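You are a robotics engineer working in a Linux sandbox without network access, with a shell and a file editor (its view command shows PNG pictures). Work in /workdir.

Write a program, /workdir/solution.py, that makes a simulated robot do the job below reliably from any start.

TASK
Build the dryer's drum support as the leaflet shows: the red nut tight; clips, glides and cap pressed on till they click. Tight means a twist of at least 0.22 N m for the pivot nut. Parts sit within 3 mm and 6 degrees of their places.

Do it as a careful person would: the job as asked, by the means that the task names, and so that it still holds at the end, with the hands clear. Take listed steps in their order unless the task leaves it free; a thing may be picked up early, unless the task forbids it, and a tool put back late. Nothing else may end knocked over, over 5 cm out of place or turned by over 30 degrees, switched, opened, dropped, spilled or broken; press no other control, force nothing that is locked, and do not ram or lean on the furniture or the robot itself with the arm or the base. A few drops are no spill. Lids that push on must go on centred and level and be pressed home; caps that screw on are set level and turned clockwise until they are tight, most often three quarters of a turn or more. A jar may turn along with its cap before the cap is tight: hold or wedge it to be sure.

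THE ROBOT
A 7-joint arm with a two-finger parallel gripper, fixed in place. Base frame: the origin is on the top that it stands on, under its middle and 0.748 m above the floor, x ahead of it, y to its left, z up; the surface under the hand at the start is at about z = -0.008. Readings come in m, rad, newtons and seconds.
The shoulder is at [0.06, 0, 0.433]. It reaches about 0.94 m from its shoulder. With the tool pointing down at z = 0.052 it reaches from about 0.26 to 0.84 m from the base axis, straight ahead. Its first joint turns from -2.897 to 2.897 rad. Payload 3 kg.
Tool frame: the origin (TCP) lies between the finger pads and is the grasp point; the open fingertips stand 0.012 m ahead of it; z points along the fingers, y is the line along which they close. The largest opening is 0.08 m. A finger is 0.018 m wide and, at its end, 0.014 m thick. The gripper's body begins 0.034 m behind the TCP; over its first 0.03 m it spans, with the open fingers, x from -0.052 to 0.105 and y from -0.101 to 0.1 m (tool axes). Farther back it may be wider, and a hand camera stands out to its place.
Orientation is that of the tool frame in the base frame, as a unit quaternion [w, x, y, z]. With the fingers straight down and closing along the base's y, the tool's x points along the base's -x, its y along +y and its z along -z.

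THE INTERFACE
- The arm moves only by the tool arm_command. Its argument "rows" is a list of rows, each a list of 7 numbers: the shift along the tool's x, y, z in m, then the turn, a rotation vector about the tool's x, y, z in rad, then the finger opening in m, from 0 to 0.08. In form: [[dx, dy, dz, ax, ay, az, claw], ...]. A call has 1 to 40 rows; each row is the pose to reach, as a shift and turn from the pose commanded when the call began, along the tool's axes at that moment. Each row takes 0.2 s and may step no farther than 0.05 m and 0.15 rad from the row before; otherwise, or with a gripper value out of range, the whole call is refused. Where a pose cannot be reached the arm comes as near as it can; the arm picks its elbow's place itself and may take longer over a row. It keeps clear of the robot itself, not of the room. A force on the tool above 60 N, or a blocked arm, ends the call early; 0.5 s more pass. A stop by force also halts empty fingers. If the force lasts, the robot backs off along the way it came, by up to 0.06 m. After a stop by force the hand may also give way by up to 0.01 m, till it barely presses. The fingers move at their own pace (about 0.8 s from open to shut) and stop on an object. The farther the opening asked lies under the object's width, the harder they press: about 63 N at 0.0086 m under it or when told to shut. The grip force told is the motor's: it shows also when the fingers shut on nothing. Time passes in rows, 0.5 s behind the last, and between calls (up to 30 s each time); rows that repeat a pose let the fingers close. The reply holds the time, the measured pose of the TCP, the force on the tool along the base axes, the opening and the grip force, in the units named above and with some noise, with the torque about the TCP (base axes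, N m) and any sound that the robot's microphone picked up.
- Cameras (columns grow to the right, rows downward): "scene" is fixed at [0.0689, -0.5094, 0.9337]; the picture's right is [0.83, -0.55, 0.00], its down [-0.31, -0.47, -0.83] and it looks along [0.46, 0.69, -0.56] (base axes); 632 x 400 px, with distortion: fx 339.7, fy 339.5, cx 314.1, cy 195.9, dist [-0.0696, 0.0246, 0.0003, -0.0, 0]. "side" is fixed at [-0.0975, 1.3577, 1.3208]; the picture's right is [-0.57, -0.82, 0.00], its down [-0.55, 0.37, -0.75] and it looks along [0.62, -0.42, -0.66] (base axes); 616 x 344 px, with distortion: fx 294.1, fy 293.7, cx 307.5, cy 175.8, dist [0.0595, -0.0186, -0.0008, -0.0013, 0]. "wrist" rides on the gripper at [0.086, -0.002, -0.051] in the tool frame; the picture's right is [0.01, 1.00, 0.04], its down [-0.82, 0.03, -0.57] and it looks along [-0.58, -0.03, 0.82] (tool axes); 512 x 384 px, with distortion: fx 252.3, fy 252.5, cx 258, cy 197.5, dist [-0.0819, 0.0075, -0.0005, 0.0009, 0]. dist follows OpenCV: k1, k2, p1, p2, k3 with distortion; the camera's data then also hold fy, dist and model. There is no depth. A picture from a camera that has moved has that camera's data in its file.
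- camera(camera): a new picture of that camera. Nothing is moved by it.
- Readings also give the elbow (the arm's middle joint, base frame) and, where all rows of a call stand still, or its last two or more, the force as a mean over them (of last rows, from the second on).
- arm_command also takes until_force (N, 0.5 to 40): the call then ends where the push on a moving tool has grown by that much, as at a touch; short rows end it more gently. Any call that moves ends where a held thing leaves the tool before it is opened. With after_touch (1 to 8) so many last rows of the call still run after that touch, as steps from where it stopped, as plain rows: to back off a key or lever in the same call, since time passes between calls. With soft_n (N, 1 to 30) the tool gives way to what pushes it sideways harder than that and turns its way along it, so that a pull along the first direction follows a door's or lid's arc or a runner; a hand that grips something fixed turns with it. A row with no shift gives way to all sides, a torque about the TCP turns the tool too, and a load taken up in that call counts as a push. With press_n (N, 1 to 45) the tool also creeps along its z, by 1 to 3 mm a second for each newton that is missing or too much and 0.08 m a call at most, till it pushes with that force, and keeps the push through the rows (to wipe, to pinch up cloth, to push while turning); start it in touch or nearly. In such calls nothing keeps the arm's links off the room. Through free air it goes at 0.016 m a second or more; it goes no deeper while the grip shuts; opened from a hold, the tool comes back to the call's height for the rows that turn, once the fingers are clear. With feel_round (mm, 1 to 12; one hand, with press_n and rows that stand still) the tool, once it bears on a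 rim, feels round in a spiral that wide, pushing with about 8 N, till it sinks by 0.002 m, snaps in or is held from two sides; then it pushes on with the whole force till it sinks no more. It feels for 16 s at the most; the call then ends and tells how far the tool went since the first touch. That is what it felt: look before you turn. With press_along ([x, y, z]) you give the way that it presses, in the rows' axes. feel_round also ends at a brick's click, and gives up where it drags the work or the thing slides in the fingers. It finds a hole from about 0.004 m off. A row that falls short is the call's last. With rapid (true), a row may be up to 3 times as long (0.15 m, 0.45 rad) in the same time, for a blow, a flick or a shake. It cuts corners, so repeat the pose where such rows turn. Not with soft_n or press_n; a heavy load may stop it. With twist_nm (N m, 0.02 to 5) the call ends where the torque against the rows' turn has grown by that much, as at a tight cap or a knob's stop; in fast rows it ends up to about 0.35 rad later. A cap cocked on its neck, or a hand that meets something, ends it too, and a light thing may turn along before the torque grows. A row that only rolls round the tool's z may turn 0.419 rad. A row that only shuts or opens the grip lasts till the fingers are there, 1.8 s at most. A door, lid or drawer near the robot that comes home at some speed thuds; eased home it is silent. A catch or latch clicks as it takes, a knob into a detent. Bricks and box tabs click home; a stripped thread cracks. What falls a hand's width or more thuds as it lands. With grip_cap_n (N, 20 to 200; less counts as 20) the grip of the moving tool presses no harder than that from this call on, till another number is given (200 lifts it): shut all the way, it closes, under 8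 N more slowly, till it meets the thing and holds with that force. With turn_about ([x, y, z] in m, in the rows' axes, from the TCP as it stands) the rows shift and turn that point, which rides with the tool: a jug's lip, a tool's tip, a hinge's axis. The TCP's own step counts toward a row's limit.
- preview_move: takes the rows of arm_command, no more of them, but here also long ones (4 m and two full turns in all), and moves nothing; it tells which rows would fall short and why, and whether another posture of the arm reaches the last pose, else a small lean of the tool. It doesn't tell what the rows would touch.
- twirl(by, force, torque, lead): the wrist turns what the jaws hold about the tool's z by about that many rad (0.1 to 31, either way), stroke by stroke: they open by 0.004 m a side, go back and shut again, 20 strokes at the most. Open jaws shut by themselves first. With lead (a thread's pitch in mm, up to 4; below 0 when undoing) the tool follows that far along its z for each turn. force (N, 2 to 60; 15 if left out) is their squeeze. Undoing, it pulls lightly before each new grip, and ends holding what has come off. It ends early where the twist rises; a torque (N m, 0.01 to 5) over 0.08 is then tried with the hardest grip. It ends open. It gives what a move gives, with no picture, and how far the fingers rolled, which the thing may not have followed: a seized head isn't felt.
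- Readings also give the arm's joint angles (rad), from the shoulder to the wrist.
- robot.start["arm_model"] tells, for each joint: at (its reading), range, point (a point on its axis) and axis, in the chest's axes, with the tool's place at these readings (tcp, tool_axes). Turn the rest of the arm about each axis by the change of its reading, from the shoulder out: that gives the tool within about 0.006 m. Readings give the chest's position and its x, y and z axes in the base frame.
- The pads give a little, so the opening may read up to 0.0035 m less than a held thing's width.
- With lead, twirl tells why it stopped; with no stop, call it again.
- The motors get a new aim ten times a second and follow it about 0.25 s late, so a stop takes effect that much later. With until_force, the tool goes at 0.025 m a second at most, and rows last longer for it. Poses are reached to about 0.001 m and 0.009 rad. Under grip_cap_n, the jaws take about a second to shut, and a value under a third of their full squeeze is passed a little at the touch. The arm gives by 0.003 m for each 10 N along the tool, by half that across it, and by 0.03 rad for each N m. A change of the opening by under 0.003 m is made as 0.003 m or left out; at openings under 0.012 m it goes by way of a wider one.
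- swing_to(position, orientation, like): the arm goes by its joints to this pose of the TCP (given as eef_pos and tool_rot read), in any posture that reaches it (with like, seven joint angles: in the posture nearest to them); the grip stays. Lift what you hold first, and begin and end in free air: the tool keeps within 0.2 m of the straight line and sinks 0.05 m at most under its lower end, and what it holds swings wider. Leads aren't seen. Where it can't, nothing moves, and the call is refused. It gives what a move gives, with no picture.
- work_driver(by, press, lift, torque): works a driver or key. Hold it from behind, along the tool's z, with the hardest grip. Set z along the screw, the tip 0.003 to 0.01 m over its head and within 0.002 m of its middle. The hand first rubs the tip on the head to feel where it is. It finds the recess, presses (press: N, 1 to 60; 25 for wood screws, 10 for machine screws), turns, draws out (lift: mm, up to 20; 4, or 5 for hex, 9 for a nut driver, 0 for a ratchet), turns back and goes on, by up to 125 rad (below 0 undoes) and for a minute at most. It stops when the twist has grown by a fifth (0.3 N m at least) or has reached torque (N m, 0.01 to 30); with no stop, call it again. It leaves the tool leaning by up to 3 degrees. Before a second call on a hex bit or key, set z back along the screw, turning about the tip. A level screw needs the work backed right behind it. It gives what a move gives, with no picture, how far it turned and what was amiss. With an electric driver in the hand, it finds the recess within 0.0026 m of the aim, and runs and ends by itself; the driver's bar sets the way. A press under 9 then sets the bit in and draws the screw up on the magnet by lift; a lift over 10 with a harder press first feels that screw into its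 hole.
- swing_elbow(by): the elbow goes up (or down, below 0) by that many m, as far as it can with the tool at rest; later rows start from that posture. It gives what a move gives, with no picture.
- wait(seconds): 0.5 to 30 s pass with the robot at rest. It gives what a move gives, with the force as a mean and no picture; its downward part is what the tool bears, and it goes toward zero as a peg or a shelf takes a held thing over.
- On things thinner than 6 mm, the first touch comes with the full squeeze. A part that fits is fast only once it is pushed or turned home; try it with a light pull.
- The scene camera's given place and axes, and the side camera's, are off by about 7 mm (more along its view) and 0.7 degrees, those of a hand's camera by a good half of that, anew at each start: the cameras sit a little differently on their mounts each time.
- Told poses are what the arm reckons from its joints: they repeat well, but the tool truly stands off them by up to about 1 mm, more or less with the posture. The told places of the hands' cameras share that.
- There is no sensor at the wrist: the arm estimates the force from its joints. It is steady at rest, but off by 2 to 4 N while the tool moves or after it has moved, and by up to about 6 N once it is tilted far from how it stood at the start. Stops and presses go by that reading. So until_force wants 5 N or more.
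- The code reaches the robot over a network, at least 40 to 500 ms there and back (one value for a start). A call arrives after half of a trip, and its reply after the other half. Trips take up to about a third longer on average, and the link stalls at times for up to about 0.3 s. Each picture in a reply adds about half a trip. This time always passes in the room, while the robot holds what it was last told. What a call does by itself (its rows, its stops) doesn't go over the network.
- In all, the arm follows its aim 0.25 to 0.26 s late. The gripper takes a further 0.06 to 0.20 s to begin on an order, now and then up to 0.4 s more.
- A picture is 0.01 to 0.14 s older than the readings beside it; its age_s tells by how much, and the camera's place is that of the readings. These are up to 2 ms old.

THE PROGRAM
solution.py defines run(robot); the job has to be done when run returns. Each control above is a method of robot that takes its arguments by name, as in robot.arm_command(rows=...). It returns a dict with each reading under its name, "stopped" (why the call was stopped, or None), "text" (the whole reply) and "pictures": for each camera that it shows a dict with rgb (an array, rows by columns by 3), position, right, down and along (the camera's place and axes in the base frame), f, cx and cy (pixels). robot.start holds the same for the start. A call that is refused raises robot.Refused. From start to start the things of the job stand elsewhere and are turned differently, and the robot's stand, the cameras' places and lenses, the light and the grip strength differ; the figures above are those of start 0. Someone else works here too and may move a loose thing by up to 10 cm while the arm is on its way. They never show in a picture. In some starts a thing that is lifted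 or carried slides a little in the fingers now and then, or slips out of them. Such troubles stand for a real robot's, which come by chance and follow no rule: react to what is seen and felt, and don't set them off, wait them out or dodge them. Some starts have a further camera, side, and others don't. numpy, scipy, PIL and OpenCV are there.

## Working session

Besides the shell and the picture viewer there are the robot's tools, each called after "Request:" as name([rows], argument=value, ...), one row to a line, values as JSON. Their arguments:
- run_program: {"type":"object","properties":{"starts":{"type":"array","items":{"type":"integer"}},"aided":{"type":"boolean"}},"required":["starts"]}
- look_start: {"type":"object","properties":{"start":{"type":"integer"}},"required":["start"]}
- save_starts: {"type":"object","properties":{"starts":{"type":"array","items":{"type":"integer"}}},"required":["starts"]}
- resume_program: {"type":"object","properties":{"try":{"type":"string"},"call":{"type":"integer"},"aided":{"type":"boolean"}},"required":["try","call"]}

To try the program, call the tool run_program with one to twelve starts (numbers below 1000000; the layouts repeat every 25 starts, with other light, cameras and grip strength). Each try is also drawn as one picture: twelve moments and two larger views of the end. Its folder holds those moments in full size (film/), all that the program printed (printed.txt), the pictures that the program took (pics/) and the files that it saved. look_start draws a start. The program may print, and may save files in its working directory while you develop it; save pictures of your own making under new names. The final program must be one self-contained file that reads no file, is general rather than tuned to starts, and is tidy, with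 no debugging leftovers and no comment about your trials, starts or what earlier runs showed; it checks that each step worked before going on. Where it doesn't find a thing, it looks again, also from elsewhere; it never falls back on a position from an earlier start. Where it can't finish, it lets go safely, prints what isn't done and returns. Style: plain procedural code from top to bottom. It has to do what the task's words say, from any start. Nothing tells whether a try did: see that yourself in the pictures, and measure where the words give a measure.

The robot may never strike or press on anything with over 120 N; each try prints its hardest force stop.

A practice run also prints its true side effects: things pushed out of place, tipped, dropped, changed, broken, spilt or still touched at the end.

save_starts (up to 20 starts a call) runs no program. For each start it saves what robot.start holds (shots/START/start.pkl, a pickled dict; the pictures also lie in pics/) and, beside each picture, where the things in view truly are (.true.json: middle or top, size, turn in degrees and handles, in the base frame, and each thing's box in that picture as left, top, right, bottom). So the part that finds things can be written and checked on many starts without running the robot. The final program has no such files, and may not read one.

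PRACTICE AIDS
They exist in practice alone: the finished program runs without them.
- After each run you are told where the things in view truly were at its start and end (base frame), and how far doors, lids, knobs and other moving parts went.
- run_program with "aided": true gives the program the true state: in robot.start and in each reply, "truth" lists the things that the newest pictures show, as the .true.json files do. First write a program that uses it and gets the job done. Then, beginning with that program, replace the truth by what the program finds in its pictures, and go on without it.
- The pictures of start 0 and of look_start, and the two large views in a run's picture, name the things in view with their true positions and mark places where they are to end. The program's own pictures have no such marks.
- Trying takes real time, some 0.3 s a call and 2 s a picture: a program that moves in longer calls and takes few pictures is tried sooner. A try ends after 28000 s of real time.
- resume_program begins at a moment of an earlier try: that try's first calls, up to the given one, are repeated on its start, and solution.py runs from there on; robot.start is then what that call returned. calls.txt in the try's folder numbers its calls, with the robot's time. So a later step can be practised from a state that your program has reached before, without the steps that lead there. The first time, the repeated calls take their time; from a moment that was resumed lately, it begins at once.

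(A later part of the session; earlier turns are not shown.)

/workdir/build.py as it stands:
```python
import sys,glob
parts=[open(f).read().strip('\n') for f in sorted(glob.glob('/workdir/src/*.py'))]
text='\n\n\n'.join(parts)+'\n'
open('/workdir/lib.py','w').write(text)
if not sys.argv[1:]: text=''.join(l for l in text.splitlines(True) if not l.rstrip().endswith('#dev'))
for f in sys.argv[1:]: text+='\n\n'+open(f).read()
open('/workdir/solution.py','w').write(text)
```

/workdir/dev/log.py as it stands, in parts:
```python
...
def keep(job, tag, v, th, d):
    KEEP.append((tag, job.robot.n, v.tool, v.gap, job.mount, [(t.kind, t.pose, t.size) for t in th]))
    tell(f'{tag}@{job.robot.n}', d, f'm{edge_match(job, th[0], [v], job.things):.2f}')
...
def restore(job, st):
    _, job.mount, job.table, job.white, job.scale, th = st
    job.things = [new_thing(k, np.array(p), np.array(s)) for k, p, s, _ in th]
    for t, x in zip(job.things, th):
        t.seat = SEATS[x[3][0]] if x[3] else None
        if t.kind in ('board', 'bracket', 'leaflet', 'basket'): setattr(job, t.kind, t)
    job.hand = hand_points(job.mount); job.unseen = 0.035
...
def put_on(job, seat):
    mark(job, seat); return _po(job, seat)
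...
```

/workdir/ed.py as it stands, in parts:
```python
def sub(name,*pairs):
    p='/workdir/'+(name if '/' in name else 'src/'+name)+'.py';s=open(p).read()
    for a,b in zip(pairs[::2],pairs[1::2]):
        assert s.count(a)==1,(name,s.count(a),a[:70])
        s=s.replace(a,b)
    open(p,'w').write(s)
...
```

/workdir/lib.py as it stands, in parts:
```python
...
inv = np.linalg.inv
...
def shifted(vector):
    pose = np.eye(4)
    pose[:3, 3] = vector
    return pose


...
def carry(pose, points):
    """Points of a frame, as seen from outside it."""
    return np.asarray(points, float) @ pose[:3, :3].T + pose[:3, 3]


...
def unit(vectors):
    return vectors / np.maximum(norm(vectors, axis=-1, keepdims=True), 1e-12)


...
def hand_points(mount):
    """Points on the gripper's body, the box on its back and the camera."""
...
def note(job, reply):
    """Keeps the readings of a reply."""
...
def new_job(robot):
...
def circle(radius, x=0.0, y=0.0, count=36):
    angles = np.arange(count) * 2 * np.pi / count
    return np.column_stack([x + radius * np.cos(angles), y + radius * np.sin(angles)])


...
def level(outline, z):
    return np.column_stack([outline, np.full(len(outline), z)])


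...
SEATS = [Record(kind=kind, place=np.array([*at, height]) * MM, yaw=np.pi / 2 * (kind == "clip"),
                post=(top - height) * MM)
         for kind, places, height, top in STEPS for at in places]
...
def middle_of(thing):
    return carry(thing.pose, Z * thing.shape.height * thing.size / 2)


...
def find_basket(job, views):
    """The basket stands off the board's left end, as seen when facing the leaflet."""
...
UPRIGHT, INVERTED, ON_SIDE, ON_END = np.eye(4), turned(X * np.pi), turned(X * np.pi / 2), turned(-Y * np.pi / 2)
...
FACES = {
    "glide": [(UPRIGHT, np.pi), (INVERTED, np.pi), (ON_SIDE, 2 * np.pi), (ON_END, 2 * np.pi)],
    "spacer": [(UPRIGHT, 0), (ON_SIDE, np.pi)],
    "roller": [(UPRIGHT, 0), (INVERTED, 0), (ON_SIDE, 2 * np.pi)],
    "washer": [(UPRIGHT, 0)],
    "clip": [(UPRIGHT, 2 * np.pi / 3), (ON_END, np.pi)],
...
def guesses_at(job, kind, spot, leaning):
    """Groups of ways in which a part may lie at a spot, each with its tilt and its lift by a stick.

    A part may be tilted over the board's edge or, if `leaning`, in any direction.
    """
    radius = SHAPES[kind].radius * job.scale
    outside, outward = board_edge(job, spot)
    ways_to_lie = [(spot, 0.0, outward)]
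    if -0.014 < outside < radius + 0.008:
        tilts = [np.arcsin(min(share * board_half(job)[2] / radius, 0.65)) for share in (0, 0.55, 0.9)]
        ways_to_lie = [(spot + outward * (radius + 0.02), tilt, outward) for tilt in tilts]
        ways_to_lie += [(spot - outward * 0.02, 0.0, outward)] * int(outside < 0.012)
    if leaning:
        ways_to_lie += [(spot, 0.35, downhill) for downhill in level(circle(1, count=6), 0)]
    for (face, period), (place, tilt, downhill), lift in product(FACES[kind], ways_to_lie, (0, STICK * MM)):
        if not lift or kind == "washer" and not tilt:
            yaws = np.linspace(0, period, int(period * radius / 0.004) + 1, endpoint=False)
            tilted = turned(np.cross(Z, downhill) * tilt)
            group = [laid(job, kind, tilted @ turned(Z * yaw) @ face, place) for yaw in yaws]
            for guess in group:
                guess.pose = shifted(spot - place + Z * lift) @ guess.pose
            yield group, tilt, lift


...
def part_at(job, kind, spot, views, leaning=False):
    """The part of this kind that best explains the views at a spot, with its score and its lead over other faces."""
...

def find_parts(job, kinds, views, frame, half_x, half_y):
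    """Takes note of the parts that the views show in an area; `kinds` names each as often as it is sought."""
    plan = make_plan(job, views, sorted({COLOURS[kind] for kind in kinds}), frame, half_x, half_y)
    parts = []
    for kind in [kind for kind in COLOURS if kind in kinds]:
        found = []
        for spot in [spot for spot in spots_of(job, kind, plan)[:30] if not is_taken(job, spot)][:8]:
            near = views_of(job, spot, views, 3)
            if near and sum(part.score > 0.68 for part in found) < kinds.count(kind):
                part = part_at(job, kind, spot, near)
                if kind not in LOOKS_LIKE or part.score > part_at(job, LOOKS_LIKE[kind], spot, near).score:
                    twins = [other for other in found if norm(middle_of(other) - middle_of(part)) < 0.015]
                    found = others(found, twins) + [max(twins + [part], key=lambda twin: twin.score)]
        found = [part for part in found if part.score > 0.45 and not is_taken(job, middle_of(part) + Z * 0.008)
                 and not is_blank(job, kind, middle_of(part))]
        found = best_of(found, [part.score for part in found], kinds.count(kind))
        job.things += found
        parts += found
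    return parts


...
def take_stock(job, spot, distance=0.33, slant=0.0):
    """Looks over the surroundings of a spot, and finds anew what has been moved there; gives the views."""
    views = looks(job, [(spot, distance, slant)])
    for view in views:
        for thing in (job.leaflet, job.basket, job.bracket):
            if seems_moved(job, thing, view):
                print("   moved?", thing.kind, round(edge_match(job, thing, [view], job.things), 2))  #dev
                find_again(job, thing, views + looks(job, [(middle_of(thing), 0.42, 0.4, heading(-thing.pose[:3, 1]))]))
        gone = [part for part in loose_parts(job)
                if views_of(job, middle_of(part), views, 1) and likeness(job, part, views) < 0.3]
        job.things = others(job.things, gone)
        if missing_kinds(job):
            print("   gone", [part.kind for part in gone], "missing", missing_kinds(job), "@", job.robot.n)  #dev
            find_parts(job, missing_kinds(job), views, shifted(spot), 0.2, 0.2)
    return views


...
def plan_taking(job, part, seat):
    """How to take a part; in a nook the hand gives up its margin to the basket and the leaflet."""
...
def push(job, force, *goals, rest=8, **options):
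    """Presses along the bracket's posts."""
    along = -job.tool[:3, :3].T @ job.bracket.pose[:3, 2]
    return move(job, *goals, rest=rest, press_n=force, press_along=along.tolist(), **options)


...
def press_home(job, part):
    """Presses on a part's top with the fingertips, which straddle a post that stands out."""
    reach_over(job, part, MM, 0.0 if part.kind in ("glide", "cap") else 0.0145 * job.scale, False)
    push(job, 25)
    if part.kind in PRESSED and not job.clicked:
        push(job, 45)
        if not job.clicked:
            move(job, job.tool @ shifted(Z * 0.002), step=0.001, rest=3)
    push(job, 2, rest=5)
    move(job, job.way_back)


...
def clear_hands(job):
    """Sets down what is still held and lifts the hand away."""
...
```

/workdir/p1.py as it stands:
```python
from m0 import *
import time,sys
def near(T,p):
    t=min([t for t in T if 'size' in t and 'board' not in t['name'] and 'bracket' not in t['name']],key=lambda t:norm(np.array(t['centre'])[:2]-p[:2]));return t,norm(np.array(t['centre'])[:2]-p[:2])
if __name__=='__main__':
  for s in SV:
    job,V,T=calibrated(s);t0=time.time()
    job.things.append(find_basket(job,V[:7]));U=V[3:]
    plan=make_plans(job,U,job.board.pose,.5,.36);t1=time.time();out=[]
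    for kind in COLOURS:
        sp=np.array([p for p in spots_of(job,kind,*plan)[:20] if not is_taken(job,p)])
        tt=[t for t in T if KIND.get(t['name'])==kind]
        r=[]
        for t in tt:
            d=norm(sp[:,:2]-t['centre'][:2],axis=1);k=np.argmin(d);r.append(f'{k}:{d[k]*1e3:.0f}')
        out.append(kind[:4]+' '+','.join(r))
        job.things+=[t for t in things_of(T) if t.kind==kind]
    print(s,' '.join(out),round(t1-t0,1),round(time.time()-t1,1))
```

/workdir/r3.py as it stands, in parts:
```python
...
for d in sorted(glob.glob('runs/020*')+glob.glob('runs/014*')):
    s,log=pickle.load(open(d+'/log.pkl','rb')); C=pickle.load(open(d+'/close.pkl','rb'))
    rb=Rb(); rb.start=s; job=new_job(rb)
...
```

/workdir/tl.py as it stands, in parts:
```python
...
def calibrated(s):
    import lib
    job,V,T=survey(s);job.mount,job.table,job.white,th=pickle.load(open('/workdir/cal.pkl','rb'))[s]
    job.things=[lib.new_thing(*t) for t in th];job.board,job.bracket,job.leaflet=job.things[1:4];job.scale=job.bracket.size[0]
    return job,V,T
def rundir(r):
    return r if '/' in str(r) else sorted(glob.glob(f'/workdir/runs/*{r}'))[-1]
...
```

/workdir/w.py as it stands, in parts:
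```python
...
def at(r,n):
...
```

```bash
cd /workdir && cat > x2.py <<'E'
from w import *
import glob,re
rows=[]
for d in sorted(glob.glob('/workdir/runs/0[12]*/keep.pkl')):
    d=os.path.dirname(d)
    try: st,log=pickle.load(open(d+'/log.pkl','rb')); K=pickle.load(open(d+'/keep.pkl','rb')); M=pickle.load(open(d+'/marks.pkl','rb'))
    except Exception as e: continue
    if not M: continue
    board=[t for t in M[-1][5] if t[0]=='board'][0]; sc=M[-1][4]
    for tag,n,tool,gap,mount,th in K:
        if tag=='pre' and th[0][0]=='washer' and len(log)>n+2:
            nm,k,r=log[n+1]
            if k.get('grip_cap_n')!=20 or isinstance(r,str): continue
            P=th[0][1]; B=np.array(board[1]); h=(P[2,3]-B[2,3]-0.0095)*1e3
            r0=log[n][2]; w,x,y,z=r0['tool_rot']; T=shifted(r0['eef_pos']); T[:3,:3]=Rotation.from_quat([x,y,z,w]).as_matrix()
            ang=np.degrees(np.arccos(abs(unit(T[:2,1])@B[:2,1])))
            rel=carry(inv(T),carry(P,[0,0,.0015]))*1e3
            nxt=log[n+2][2]
            print(d[-14:],n,f'h{h:5.1f} ang{ang:3.0f} lean{np.degrees(np.arccos(-T[2,2])):3.0f} tilt{np.degrees(np.arccos(abs(P[2,2]))):3.0f}',rel.round(1),f"gap {r['finger_gap']*1e3-28*sc:5.1f} -> {nxt['finger_gap']*1e3-28*sc:5.1f}", 'BAD' if abs(r['finger_gap']*1e3+1-28*sc)>5 or nxt['finger_gap']<.02 else '')
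E
python3 -W ignore x2.py
```

```text
s/013_start141 271 h  8.2 ang 41 lean 31 tilt  0 [7.4 0.3 8.6] gap  -0.9 ->  -1.3 
s/013_start141 285 h  0.5 ang 41 lean  0 tilt  0 [-0.1  0.8 10.5] gap  -1.1 ->  -1.1 
s/013_start141 302 h  8.4 ang 41 lean 15 tilt  0 [4.1 0.2 9.3] gap  -1.9 ->  -2.3 
s/013_start141 318 h 14.4 ang 19 lean  0 tilt  0 [-1.   0.  10.5] gap  -1.4 ->  -1.4 
s/014_start142 161 h  7.9 ang 37 lean 30 tilt  0 [-6.5  0.1  8.3] gap  -1.0 ->  -2.3 
s/014_start142 180 h  7.9 ang 22 lean 40 tilt  0 [-7.4 -0.9 10.1] gap  -2.8 ->  -3.3 
s/014_start143 152 h  8.4 ang 41 lean 25 tilt  0 [6.1 0.4 9.3] gap  -1.0 ->  -1.3 
s/014_start143 169 h  8.9 ang 40 lean 25 tilt  0 [-6.9 -0.7  8.9] gap  -1.3 ->  -1.7 
s/014_start144 177 h  8.5 ang 61 lean  0 tilt  0 [0.  0.1 8.3] gap  -1.2 ->  -1.5 
s/014_start144 194 h  8.5 ang 62 lean  0 tilt  0 [-0.1  0.1  7.4] gap  -1.5 ->  -2.0 
s/014_start145 143 h  8.4 ang 42 lean 35 tilt  0 [-6.2 -0.1  8.4] gap  -1.2 ->  -1.7 
s/014_start145 161 h  8.5 ang 27 lean 40 tilt  0 [-6.2  0.4  8.6] gap  -1.2 ->  -1.7 
s/014_start146 209 h  8.0 ang 26 lean 25 tilt  0 [ 7.5  0.2 10.2] gap  -2.5 ->  -3.1 
s/014_start146 226 h  8.0 ang 26 lean 30 tilt  0 [ 7.4 -0.5 10. ] gap  -0.8 ->  -1.2 
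s/014_start147 167 h  8.2 ang 53 lean 15 tilt  0 [ 2.9 -1.1  9.4] gap  -1.0 ->  -1.6 
s/014_start147 184 h  8.7 ang 82 lean  0 tilt  0 [-0.2 -0.5  9. ] gap  -2.6 ->  -3.1 
s/014_start149 148 h  8.6 ang 27 lean 45 tilt  0 [-6.5 -0.5  8.7] gap  -1.5 ->  -2.0 
s/014_start149 168 h  8.8 ang 26 lean 45 tilt  0 [-6.5 -0.2  8.3] gap  -1.8 ->  -2.3 
s/014_start165 157 h  8.5 ang 62 lean  0 tilt  0 [-0.3  0.7  7.3] gap  -2.3 ->  -2.7 
s/014_start165 174 h  8.2 ang 43 lean 15 tilt  0 [ 3.5 -0.1  8.7] gap  -1.0 ->  -1.4 
s/020_start150 162 h  8.7 ang 33 lean 40 tilt  0 [-6.3 -0.4  8.9] gap  -0.9 ->  -1.3 
s/020_start150 181 h  8.7 ang 34 lean 45 tilt  0 [-6.9  0.4  9. ] gap  -2.8 ->  -3.5 
s/020_start152 164 h  8.6 ang 55 lean  0 tilt  0 [ 0.5 -0.   7.9] gap  -0.9 ->  -1.5 
s/020_start152 183 h  8.6 ang 55 lean  0 tilt  0 [-0.2 -0.6  8.4] gap  -1.2 ->  -1.5 
s/020_start156 154 h  8.5 ang 59 lean  0 tilt  0 [0.1 0.6 7.7] gap  -1.6 ->  -2.1 
s/020_start156 171 h  8.3 ang 60 lean 10 tilt  0 [ 2.4 -0.2  8.5] gap  -1.6 ->  -2.1 
s/020_start156 199 h  0.4 ang 16 lean  0 tilt  0 [-0.7  0.4  9.8] gap  -2.6 ->  -2.6 
s/020_start159 150 h  8.4 ang 77 lean 30 tilt  0 [-6.9  0.5  8.3] gap  -1.3 ->  -1.6 
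s/020_start159 168 h  8.6 ang 88 lean  5 tilt  0 [-0.8 -0.6  8.5] gap  -1.9 ->  -2.2 
s/020_start161 145 h  8.1 ang  0 lean  0 tilt  0 [-0.7 -0.1 12.3] gap -25.9 ->  16.1 BAD
s/020_start161 156 h  8.1 ang  1 lean  0 tilt  0 [-0.6  0.2 11.8] gap -25.9 ->  16.1 BAD
s/020_start161 167 h -0.1 ang  1 lean 20 tilt  0 [ 5.8  0.6 11.7] gap  -2.9 ->  -3.2 
s/020_start161 213 h  0.4 ang 15 lean  0 tilt  0 [-0.1  0.3 10. ] gap  -2.4 ->  -2.4 
s/020_start161 230 h  8.1 ang 45 lean 25 tilt  0 [ 5.8 -0.4  8.4] gap  -2.4 ->  -2.7 
024_start10014 188 h  8.3 ang 53 lean  0 tilt  0 [-0.3 -0.4  7.5] gap  -1.1 ->  -2.1 
024_start10014 207 h  8.3 ang 67 lean  0 tilt  0 [-0.  -0.8  8.4] gap  -9.4 ->  16.4 BAD
s/024_start164 194 h  8.5 ang 53 lean  0 tilt  0 [-0.7 -0.2  8.6] gap  -1.4 ->  -1.8 
s/024_start164 212 h  8.4 ang 68 lean  0 tilt  0 [-0.3 -0.8  8.3] gap  -0.8 ->  -1.1 
s/024_start189 188 h  8.3 ang 53 lean  0 tilt  0 [ 0.4 -0.5  7.9] gap  -1.7 ->  -2.0 
s/024_start189 206 h  8.5 ang 67 lean  0 tilt  0 [0.3 0.1 8.3] gap  -1.0 ->  -1.3 
/024_start4004 167 h  8.1 ang 28 lean 40 tilt  0 [-6.4  0.8  9.1] gap  -1.4 ->  -1.7 
/024_start4004 185 h  8.5 ang 43 lean 15 tilt  0 [ 3.9 -0.   9. ] gap  -1.4 ->  -2.0 
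/024_start6007 179 h  9.0 ang 29 lean 20 tilt  0 [-5.5  0.1 10.7] gap  -0.7 ->  -1.1 
/024_start6007 196 h  9.1 ang 31 lean 35 tilt  0 [-5.4  0.5  9.5] gap  -2.6 ->  -2.8 
```

```bash
cd /workdir && ls -t *.py dev | tr '\n' ' '; echo; cat rp.py; cat ed.py; cat dev/torque.py | head -30; cat both.sh; grep -l "find_parts" *.py
```

```text
x2.py x1.py q2.py solution.py lib.py q1.py rp.py r3.py r2.py r1.py l2.py g3.py c1.py h5.py h4.py h3.py h2.py d.py c2.py h1.py st.py w.py g1.py ed.py g2.py m2.py f1.py k2.py tl.py k1.py build.py p3.py p1.py p2.py b1.py l1.py t3.py s0.py c0.py m1.py m0.py t2.py t1.py leaf.py kin.py  dev: solution_022.py sw.py torque.py solution_014.py log.py drop.py phys0.py survey0.py 
# replay of a final-build run's pictures (survey)
import sys,glob,json,pickle,time,resource,numpy as np,cv2,lib
from lib import *
def pics(d):
    for f in sorted(glob.glob(d+'/pics/*_wrist.png'),key=lambda f:int(f.split('/')[-1].split('_')[0]))[1:]:
        p=json.load(open(f[:-3]+'json')); p['rgb']=cv2.imread(f)[...,::-1].copy(); yield p
def replay(d):
    P=list(pics(d)); it=iter(P)
    robot=Record(start=pickle.load(open(f"shots/{d.split('start')[-1]}/start.pkl",'rb')),camera=lambda camera:{'pictures':{'wrist':next(it)}})
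    job=new_job(robot); g,m=lib.go_to_best,lib.move
    lib.go_to_best=lambda *a,**k:True; lib.move=lambda *a,**k:None
    survey(job); lib.go_to_best,lib.move=g,m
    return job,P
if __name__=='__main__':
    job,P=replay(sys.argv[1])
    print(time.process_time(),resource.getrusage(0).ru_maxrss/1e3,'MB')
    for t in job.things: print(t.kind,middle_of(t).round(3),round(np.degrees(heading(t.pose[:3,0]))),t.size.round(2))
def sub(name,*pairs):
    p='/workdir/'+(name if '/' in name else 'src/'+name)+'.py';s=open(p).read()
    for a,b in zip(pairs[::2],pairs[1::2]):
        assert s.count(a)==1,(name,s.count(a),a[:70])
        s=s.replace(a,b)
    open(p,'w').write(s)
def fn(name,func,new):
    import re
    p='/workdir/src/'+name+'.py';s=open(p).read()
    m=re.search(r'^def '+func+r'\(.*?(?=\n\n\n|\Z)',s,re.S|re.M);assert m,func
    s=s[:m.start()]+new.strip('\n')+s[m.end():]
    open(p,'w').write(re.sub(r'\n{4,}','\n\n\n',s).rstrip('\n')+'\n')
def reach_over(*a): pass
class Spy:
    def __init__(s, r): s.r = r
    def __getattr__(s, n):
        def call(**k):
            rep = getattr(s.r, n)(**k)
            if n == 'twirl': print('twirl', rep['fingers rolled'], rep['strokes'], str(rep['stopped'])[-30:], rep.get('heard'), state(s.r))
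            if n == 'wait': print(state(s.r), end=' ')
            if rep.get('heard'): print('HEARD', rep['heard'])
            return rep
        return call
def state(robot):
    T = robot.camera(camera="wrist")["truth"]
    g = lambda n: next((t for t in T if n in t["name"]), None)
    n, b = g("pivot nut"), g("bracket")
    return f'n{n and n["yaw"]} b{b and b["yaw"]}'.replace('.0', '')
def run(robot):
    job = Record(robot=Spy(robot), clicked=False, grip=robot.start["finger_gap"], width=0.029); note(job, robot.start)
    print('free', tighten(job), tighten(job))
    print(screw_down(job, None, False), state(robot))
export OMP_NUM_THREADS=1 OPENBLAS_NUM_THREADS=1
python3 $1 100 101 102 103 104 105 106 107 > /tmp/a 2>&1 & python3 $1 109 110 112 113 114 119 120 121 > /tmp/b 2>&1; wait; cat /tmp/a /tmp/b
g1.py
lib.py
solution.py
```

```bash
cd /workdir && cp -r src src_024 && python3 - <<'E'
from ed import *
sub('55_parts',
'''    "washer": [(UPRIGHT, 0)],''','''    "washer": [(UPRIGHT, 0), (ON_SIDE, np.pi)],''',
'''        ways_to_lie += [(spot, 0.35, downhill) for downhill in level(circle(1, count=6), 0)]
''','''        tilts = (0.35, 0.8) if kind == "washer" else (0.35,)
        ways_to_lie += [(spot, tilt, downhill) for tilt, downhill in product(tilts, level(circle(1, count=6), 0))]
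''',
'''        if not lift or kind == "washer" and not tilt:''','''        if not lift or kind == "washer" and face is UPRIGHT and not tilt:''',
'''def find_parts(job, kinds, views, frame, half_x, half_y):''','''def find_parts(job, kinds, views, frame, half_x, half_y, leaning=False):''',
'''                part = part_at(job, kind, spot, near)
''','''                part = part_at(job, kind, spot, near, leaning and len(found) < 3)
''')
sub('58_survey','''shifted(spot), 0.2, 0.2)''','''shifted(spot), 0.2, 0.2, leaning=slant > 0)''')
E
python3 build.py dev/log.py; cat > x3.py <<'E'
from w import *
import time
r='024_start10014'
for ns,lean in (([214],0),([222],0),([284],0),([256],1),([261],1)):
    job,view,log=at(r,ns[0]); job.things=[t for t in job.things if t.kind!='washer' or t.seat]
    V=[view(n) for n in ns]; t=time.process_time()
    P=find_parts(job,['washer'],V,shifted((0.27,0.08,0)),.2,.2,lean)
    print(ns,[(middle_of(p).round(4),p.pose[2,:3].round(2),round(p.score,2),round(p.lead,2)) for p in P],round(time.process_time()-t,1))
job,view,log=at(r,224); job.things=[t for t in job.things if t.kind!='washer' or t.seat]
for lean in (0,1):
    t=time.process_time();p=part_at(job,'washer',np.array([.273,.079,.019]),[view(224),view(222)],lean);print(middle_of(p).round(4),p.pose[2,:3].round(2),round(p.score,2),round(p.lead,2),round(time.process_time()-t,1))
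job.things.append(p); a=plan_taking(job,p,SEATS[7]); print(a.why,a.direct)
E
python3 -W ignore x3.py
```

```text
[214] [] 0.3
[222] [(array([0.2748, 0.0796, 0.019 ]), array([ 0.,  1., -0.]), np.float64(0.83), np.float64(0.65))] 0.3
[284] [(array([0.2749, 0.08  , 0.019 ]), array([-0.,  1., -0.]), np.float64(0.82), np.float64(0.62))] 0.3
[256] [(array([0.276 , 0.0783, 0.0191]), array([-0.71,  0.7 ,  0.07]), np.float64(0.83), np.float64(0.87))] 1.0
[261] [] 1.1
[0.275  0.0799 0.0189] [ 0.  1. -0.] 0.72 0.94 0.3
[0.275  0.0799 0.0189] [ 0.  1. -0.] 0.72 0.81 1.7
(np.int64(-45), np.int64(0), np.int64(0), array([-6.,  0.,  9.]), 'room 12', np.float64(0.9), np.float64(0.6)) True
```

```bash
cd /workdir && cat > mkres.py <<'E'
# mkres.py RUN call first_seat last_seat: writes dev/resume.py
import sys,pickle,base64
from tl import *
r,n,a,b=sys.argv[1],*map(int,sys.argv[2:5])
d=rundir(r);st,log=pickle.load(open(d+'/log.pkl','rb'))
S=[c[0] for c in pickle.load(open(d+'/close.pkl','rb'))]+pickle.load(open(d+'/marks.pkl','rb'))
s=max([s for s in S if s[0]<=n],key=lambda s:s[0])
if len(sys.argv)>5: s=min([s for s in S if s[0]>=int(sys.argv[5])],key=lambda s:s[0])
open('dev/resume.py','w').write(f'''import base64
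ST0, STATE = pickle.loads(base64.b64decode({base64.b64encode(pickle.dumps((st,s)))!r}))
def _run(robot):
    now = robot.start; robot.start = ST0; job = new_job(robot); restore(job, STATE)
    note(job, robot.wait(seconds=0.5)); job.grip = job.gap
    for seat in SEATS[{a}:{b}+1]: print("Done", seat.kind, put_on(job, seat))
    clear_hands(job)
''')
print([(t[0],t[3]) for t in s[5]])
E
python3 mkres.py 024_start10014 212 7 7 224; python3 build.py dev/log.py dev/resume.py; sed -n 208,216p runs/024_start10014/calls.txt | cut -c1-150
```

```text
[('stand', []), ('board', []), ('leaflet', []), ('bracket', []), ('basket', []), ('idler arm', []), ('clip', []), ('clip', []), ('nut', []), ('pulley', []), ('cap', []), ('stick', []), ('stick', []), ('glide', [0]), ('glide', [1]), ('spacer', [2]), ('spacer', [3]), ('roller', [4]), ('roller', [5]), ('washer', [6])]
208 463.0 s arm_command
209 469.1 s arm_command
210 471.2 s arm_command
211 472.8 s arm_command
212 475.9 s arm_command
213 480.2 s swing_to
214 480.7 s camera
215 483.1 s swing_to
216 483.5 s camera
```

Request:
resume_program(try="024_start10014", call=212)

```text
start 10014: the program ran to its end; ended at 525 s after 23 calls; force stops 0; side effects: none; picture: runs/025_start10014/film.png
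truly, at the start (base frame, m): drum support bracket middle [0.452, -0.152, 0.041], turned 121.0 degrees; idler arm middle [0.599, 0.004, 0.026], turned -77.0 degrees; idler pulley middle [0.683, -0.193, 0.017], turned 102.0 degrees; brass spacer middle [0.377, 0.094, 0.012], turned 112.0 degrees; drum roller middle [0.447, 0.127, 0.021], turned -13.0 degrees; fiber washer middle [0.268, 0.075, 0.015], turned -9.0 degrees; brass spacer middle [0.354, 0.239, 0.002], turned -165.0 degrees; drum roller middle [0.322, 0.011, 0.021], turned 107.0 degrees; fiber washer middle [0.23, 0.03, 0.015], turned 137.0 degrees; pivot nut middle [0.549, -0.326, 0.005], turned 109.0 degrees; axle cap middle [0.693, -0.253, 0.014], turned -155.0 degrees; triangle clip middle [0.839, -0.153, 0.008], turned 70.0 degrees; drum glide middle [0.704, -0.425, 0.005], turned -122.0 degrees; triangle clip middle [0.791, -0.113, 0.006], turned 145.0 degrees; drum glide middle [0.668, -0.382, 0.004], turned -20.0 degrees; green work board middle [0.526, -0.084, 0.005], turned -38.0 degrees
truly, at the end (base frame, m): drum support bracket middle [0.453, -0.152, 0.041], turned 121.0 degrees; idler arm middle [0.599, 0.004, 0.026], turned -77.0 degrees; idler pulley middle [0.683, -0.193, 0.017], turned 102.0 degrees; drum roller middle [0.374, -0.078, 0.046], turned -74.0 degrees; fiber washer middle [0.374, -0.079, 0.063], turned 53.0 degrees; drum roller middle [0.481, -0.256, 0.046], turned 153.0 degrees; fiber washer middle [0.481, -0.256, 0.063], turned -11.0 degrees; pivot nut middle [0.549, -0.326, 0.005], turned 109.0 degrees; axle cap middle [0.693, -0.253, 0.014], turned -155.0 degrees; triangle clip middle [0.84, -0.153, 0.008], turned 70.0 degrees; drum glide middle [0.425, -0.201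, 0.029], turned -59.0 degrees; triangle clip middle [0.791, -0.113, 0.006], turned 145.0 degrees; drum glide middle [0.396, -0.154, 0.029], turned -59.0 degrees; green work board middle [0.527, -0.084, 0.005], turned -38.0 degrees; drum support leaflet middle [0.599, 0.234, 0.129], turned -37.0 degrees
Done washer True
```

```bash
cd /workdir && grep -h "heard: snap" runs/01[1-4]*/dev.txt runs/02[04]*/dev.txt | awk '{print $3,$4,($5 ~ /^\[/ ? "" : $5)}' | sort | uniq -c; grep "passed its limit" runs/*/dev.txt | cut -c1-200; grep -B2 "arm_c 45" runs/01[2-4]*/dev.txt runs/02[04]*/dev.txt | cut -c6-150 | head -70
```

```text
     11 arm_c 10 4
     63 arm_c 25 
     47 arm_c 45 
     22 arm_c 7 
      1 arm_c [-13.1, -10.8,
runs/011_start128/dev.txt:# 293 arm_c 45 [0.0, -1.7, 6.0] 0.0205 31.3 stops so far: 1, the hardest at 78 N | stopped in row 5: the force on the tool passed its limit at 78 N (the readings are from aft
runs/012_start134/dev.txt:# 209 arm_c [-2.0, 0.4, -0.3] 0.0191 0.2 stops so far: 1, the hardest at 60 N | stopped in row 1: the force on the tool passed its limit at 60 N (the readings are from after 
runs/024_start164/dev.txt:# 286 arm_c 25 [1.1, 0.0, 1.3] 0.0149 0.1 heard: snap | stops so far: 1, the hardest at 70 N | stopped in row 3: the force on the tool passed its limit at 70 N (the readings 
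012_start133/dev.txt-# 47 arm_c 7 [-0.1, -0.3, 2.1] 0.0 25.1 stopped in row 6: TOUCH
012_start133/dev.txt-# 48 arm_c 25 [-6.0, -6.6, 26.3] 0.0 24.7 
012_start133/dev.txt:# 49 arm_c 45 [-11.0, -15.8, 45.2] 0.0 25.2 heard: snap

012_start133/dev.txt-# 76 arm_c 7 [0.2, -0.3, 3.1] 0.0 24.9 stopped in row 6: TOUCH
012_start133/dev.txt-# 77 arm_c 25 [-2.3, -1.1, 22.8] 0.0 24.6 
012_start133/dev.txt:# 78 arm_c 45 [-9.3, -8.3, 44.7] 0.0 24.3 

012_start134/dev.txt-# 66 arm_c 7 [1.2, -0.7, 1.6] 0.0 29.6 stopped in row 6: TOUCH
012_start134/dev.txt-# 67 arm_c 25 [-6.2, -4.2, 24.8] 0.0 29.6 
012_start134/dev.txt:# 68 arm_c 45 [-12.2, -8.3, 46.0] 0.0 29.6 heard: snap

012_start135/dev.txt-# 47 arm_c 7 [-0.3, 0.6, 4.0] 0.0 28.6 stopped in row 6: TOUCH
012_start135/dev.txt-# 48 arm_c 25 [-5.6, -0.8, 25.2] 0.0 28.7 
012_start135/dev.txt:# 49 arm_c 45 [-11.9, -4.1, 45.0] 0.0 28.4 heard: snap

012_start135/dev.txt-# 80 arm_c 7 [0.0, -0.8, 2.2] 0.0 28.8 stopped in row 6: TOUCH
012_start135/dev.txt-# 81 arm_c 25 [-8.1, -3.4, 24.5] 0.0 28.4 
012_start135/dev.txt:# 82 arm_c 45 [-14.6, -6.7, 44.3] 0.0 28.3 heard: snap

012_start135/dev.txt-# 255 arm_c 7 [-2.3, 0.0, 2.4] 0.0146 0.0 stopped in row 6: TOUCH
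012_start135/dev.txt-# 256 arm_c 25 [-11.0, -1.5, 26.0] 0.0146 0.0 
012_start135/dev.txt:# 257 arm_c 45 [-17.7, -5.3, 46.2] 0.0146 0.0 heard: snap

012_start135/dev.txt-# 348 arm_c 7 [-0.7, 1.2, 3.5] 0.0 28.9 stopped in row 6: TOUCH
012_start135/dev.txt-# 349 arm_c 25 [-8.1, -0.7, 24.6] 0.0 29.0 
012_start135/dev.txt:# 350 arm_c 45 [-13.7, -2.2, 44.7] 0.0 28.6 heard: snap

012_start136/dev.txt-# 73 arm_c 7 [0.0, 0.2, 0.6] 0.0 47.6 stopped in row 6: TOUCH
012_start136/dev.txt-# 74 arm_c 25 [-8.5, -2.2, 26.4] 0.0 47.0 
012_start136/dev.txt:# 75 arm_c 45 [-16.7, -3.0, 47.3] 0.0 47.8 heard: snap

012_start137/dev.txt-# 46 arm_c 7 [1.2, -0.3, -2.2] 0.0 30.5 stopped in row 6: TOUCH
012_start137/dev.txt-# 47 arm_c 25 [-8.0, -9.6, 25.9] 0.0 30.6 
012_start137/dev.txt:# 48 arm_c 45 [-11.5, -18.1, 43.5] 0.0 30.2 heard: snap

012_start137/dev.txt-# 74 arm_c 7 [-1.4, 0.1, 1.9] 0.0 30.7 stopped in row 6: TOUCH
012_start137/dev.txt-# 75 arm_c 25 [-7.2, -9.6, 25.8] 0.0 31.3 
012_start137/dev.txt:# 76 arm_c 45 [-10.1, -17.6, 45.2] 0.0 30.7 heard: snap

012_start137/dev.txt-# 220 arm_c [-0.2, -0.2, -3.0] 0.0159 0.0 
012_start137/dev.txt-# 223 arm_c 25 [-4.7, -11.0, 25.3] 0.0159 0.0 
012_start137/dev.txt:# 224 arm_c 45 [-10.6, -23.6, 46.0] 0.0159 0.0 heard: snap

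012_start137/dev.txt-# 252 arm_c [-0.3, 0.3, -1.3] 0.0159 0.0 
012_start137/dev.txt-# 255 arm_c 25 [-6.1, -9.7, 26.2] 0.0162 1.3 
012_start137/dev.txt:# 256 arm_c 45 [-15.4, -17.7, 47.8] 0.0162 2.0 heard: snap

012_start138/dev.txt-# 78 arm_c 7 [-0.5, 0.0, 1.1] 0.0 45.1 stopped in row 6: TOUCH
012_start138/dev.txt-# 79 arm_c 25 [-8.7, -3.6, 26.5] 0.0 45.3 
012_start138/dev.txt:# 80 arm_c 45 [-13.7, -7.0, 45.3] 0.0 45.4 heard: snap

012_start138/dev.txt-# 208 arm_c 7 [-0.4, 0.4, 0.9] 0.0145 0.1 stopped in row 6: TOUCH
012_start138/dev.txt-# 209 arm_c 25 [-7.9, -2.8, 26.3] 0.0145 0.1 
012_start138/dev.txt:# 210 arm_c 45 [-15.1, -6.8, 44.6] 0.0145 0.1 heard: snap

012_start138/dev.txt-# 237 arm_c [0.7, 0.0, -0.2] 0.0143 0.0 
012_start138/dev.txt-# 240 arm_c 25 [-8.8, -1.7, 25.1] 0.014 0.0 
012_start138/dev.txt:# 241 arm_c 45 [-16.0, -7.4, 45.6] 0.014 0.1 heard: snap

013_start141/dev.txt-# 63 arm_c 7 [-1.0, 0.8, 0.5] 0.0 28.9 stopped in row 6: TOUCH
013_start141/dev.txt-# 64 arm_c 25 [-7.1, 1.2, 24.7] 0.0 28.6 
013_start141/dev.txt:# 65 arm_c 45 [-13.8, 4.7, 42.5] 0.0 28.7 heard: snap

013_start141/dev.txt-# 128 arm_c 7 [-1.5, -0.9, 3.8] 0.0 31.1 stopped in row 6: TOUCH
013_start141/dev.txt-# 129 arm_c 25 [-9.2, 0.2, 24.9] 0.0 31.4 
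013_start141/dev.txt:# 130 arm_c 45 [-16.9, 2.3, 46.8] 0.0 30.9 heard: snap

014_start142/dev.txt-# 235 arm_c 7 [0.1, -0.2, 1.2] 0.0132 0.1 stopped in row 6: TOUCH
014_start142/dev.txt-# 236 arm_c 25 [-8.5, -2.5, 24.7] 0.0132 0.0 
```

```bash
cd /workdir && python3 - <<'E'
from ed import *
sub('75_mount','''0.0145 * job.scale, False)
    push(job, 25)
''','''0.0145 * job.scale, False)
    push(job, 12, rest=5)
    push(job, 25)
''')
E
python3 build.py dev/log.py; cat g1.py
```

```text
from p1 import *
import os
for s in [int(a) for a in sys.argv[1:]] or SV:
    job,V,T=calibrated(s);t0=time.time();job.hand=hand_points(job.mount)
    if not os.path.exists(f'/tmp/parts{s}.pkl'):
        job.things.append(find_basket(job,V[:7]));b=job.things[-1];d=inv(job.board.pose)@b.pose;print('   basket',d[:2,3].round(3),round(heading(d[:,0]),2),b.size.round(2),round(edge_match(job,b,V[:7],job.things),2))
        P=find_parts(job,[x.kind for x in SEATS],V[3:],job.board.pose,.52,.38)
        pickle.dump([(t.kind,t.pose,t.size) for t in job.things[4:]],open(f'/tmp/parts{s}.pkl','wb'))
    else: job.things+=[new_thing(*t) for t in pickle.load(open(f'/tmp/parts{s}.pkl','rb'))];P=[t for t in job.things if t.kind in COLOURS]
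    out=[];t1=time.time()
    for seat in SEATS:
        if not loose_parts(job,seat.kind): continue
        p=loose_parts(job,seat.kind)[0];note_stick(job,p)
        t,d=near(T,middle_of(p));e=np.degrees(np.arccos(np.clip(p.pose[2,2],-1,1)))-t['tilt']
        if KIND.get(t['name'])!=p.kind or d>.005 or abs(e)>5: out.append(f'[{p.kind} {d:.3f} {e:.0f}]')
        t2=time.time()
        try:
            a=plan_taking(job,p,seat)
            if a.cost>2.5 and abs(e)<5: out.append(f'{p.kind}'+(f'({t["tilt"]})' if t['tilt'] else '')+' '+' '.join(map(str,a.why))+(f' {time.time()-t2:.0f}s' if time.time()-t2>5 else '')+';')
        except Setback: out.append(f'{p.kind} NONE {p.pose[:2,3].round(2)} {t["tilt"]} {time.time()-t2:.0f}s;')
        p.pose=seat_pose(job,seat);p.seat=seat
        if p.kind=='nut': out.append('sweep %.0f'%(1e3*clearance(obstacles_of(job,[p]),swept(p.pose@shifted(Z*(.017*job.scale+.005))@turns_about_z(24)@pointing_down(0),job.hand)).min()))
    print(s,len(P),*out,round(t1-t0),round(time.time()-t1))
```

```bash
cd /workdir && cat > x4.py <<'E'
from p1 import *
import lib
for s in [int(a) for a in sys.argv[1:]] or SV:
  res=[]
  for faces in ([(UPRIGHT,0)],[(UPRIGHT,0),(ON_SIDE,np.pi)]):
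    lib.FACES['washer']=faces
    job,V,T=calibrated(s);job.hand=hand_points(job.mount)
    job.things.append(find_basket(job,V[:7]))
    P=find_parts(job,[x.kind for x in SEATS],V[3:],job.board.pose,.52,.38);out=[len(P)]
    for p in P:
        t,d=near(T,middle_of(p));e=np.degrees(np.arccos(np.clip(p.pose[2,2],-1,1)))-t['tilt']
        if p.kind in('nut','washer') and (KIND.get(t['name'])!=p.kind or d>.005 or abs(e)>5): out.append(f'[{p.kind} {d:.3f} {e:.0f}]')
    res.append(out)
  print(s,*res)
E
sh both.sh "-W ignore x4.py"
```

```text
100 [14] [14]
101 [14] [14]
102 [14] [14]
103 [14] [14]
104 [14] [14]
105 [14] [14]
106 [14] [14]
107 [14] [14]
109 [14] [14]
110 [14] [14]
112 [14] [14]
113 [14] [14]
114 [14] [14]
119 [14] [14]
120 [14] [14]
121 [14] [14]
```

```bash
cd /workdir && python3 build.py && cp solution.py dev/solution_026.py && wc -l solution.py && grep -n "#dev\|open(\|pickle\|truth\|keep(\|tell(" solution.py; awk 'length>120' solution.py | wc -l; python3 -m pyflakes solution.py 2>&1 | head; python3 -c "import solution"
```

```text
1777 solution.py
0
python3.13: No module named pyflakes
```

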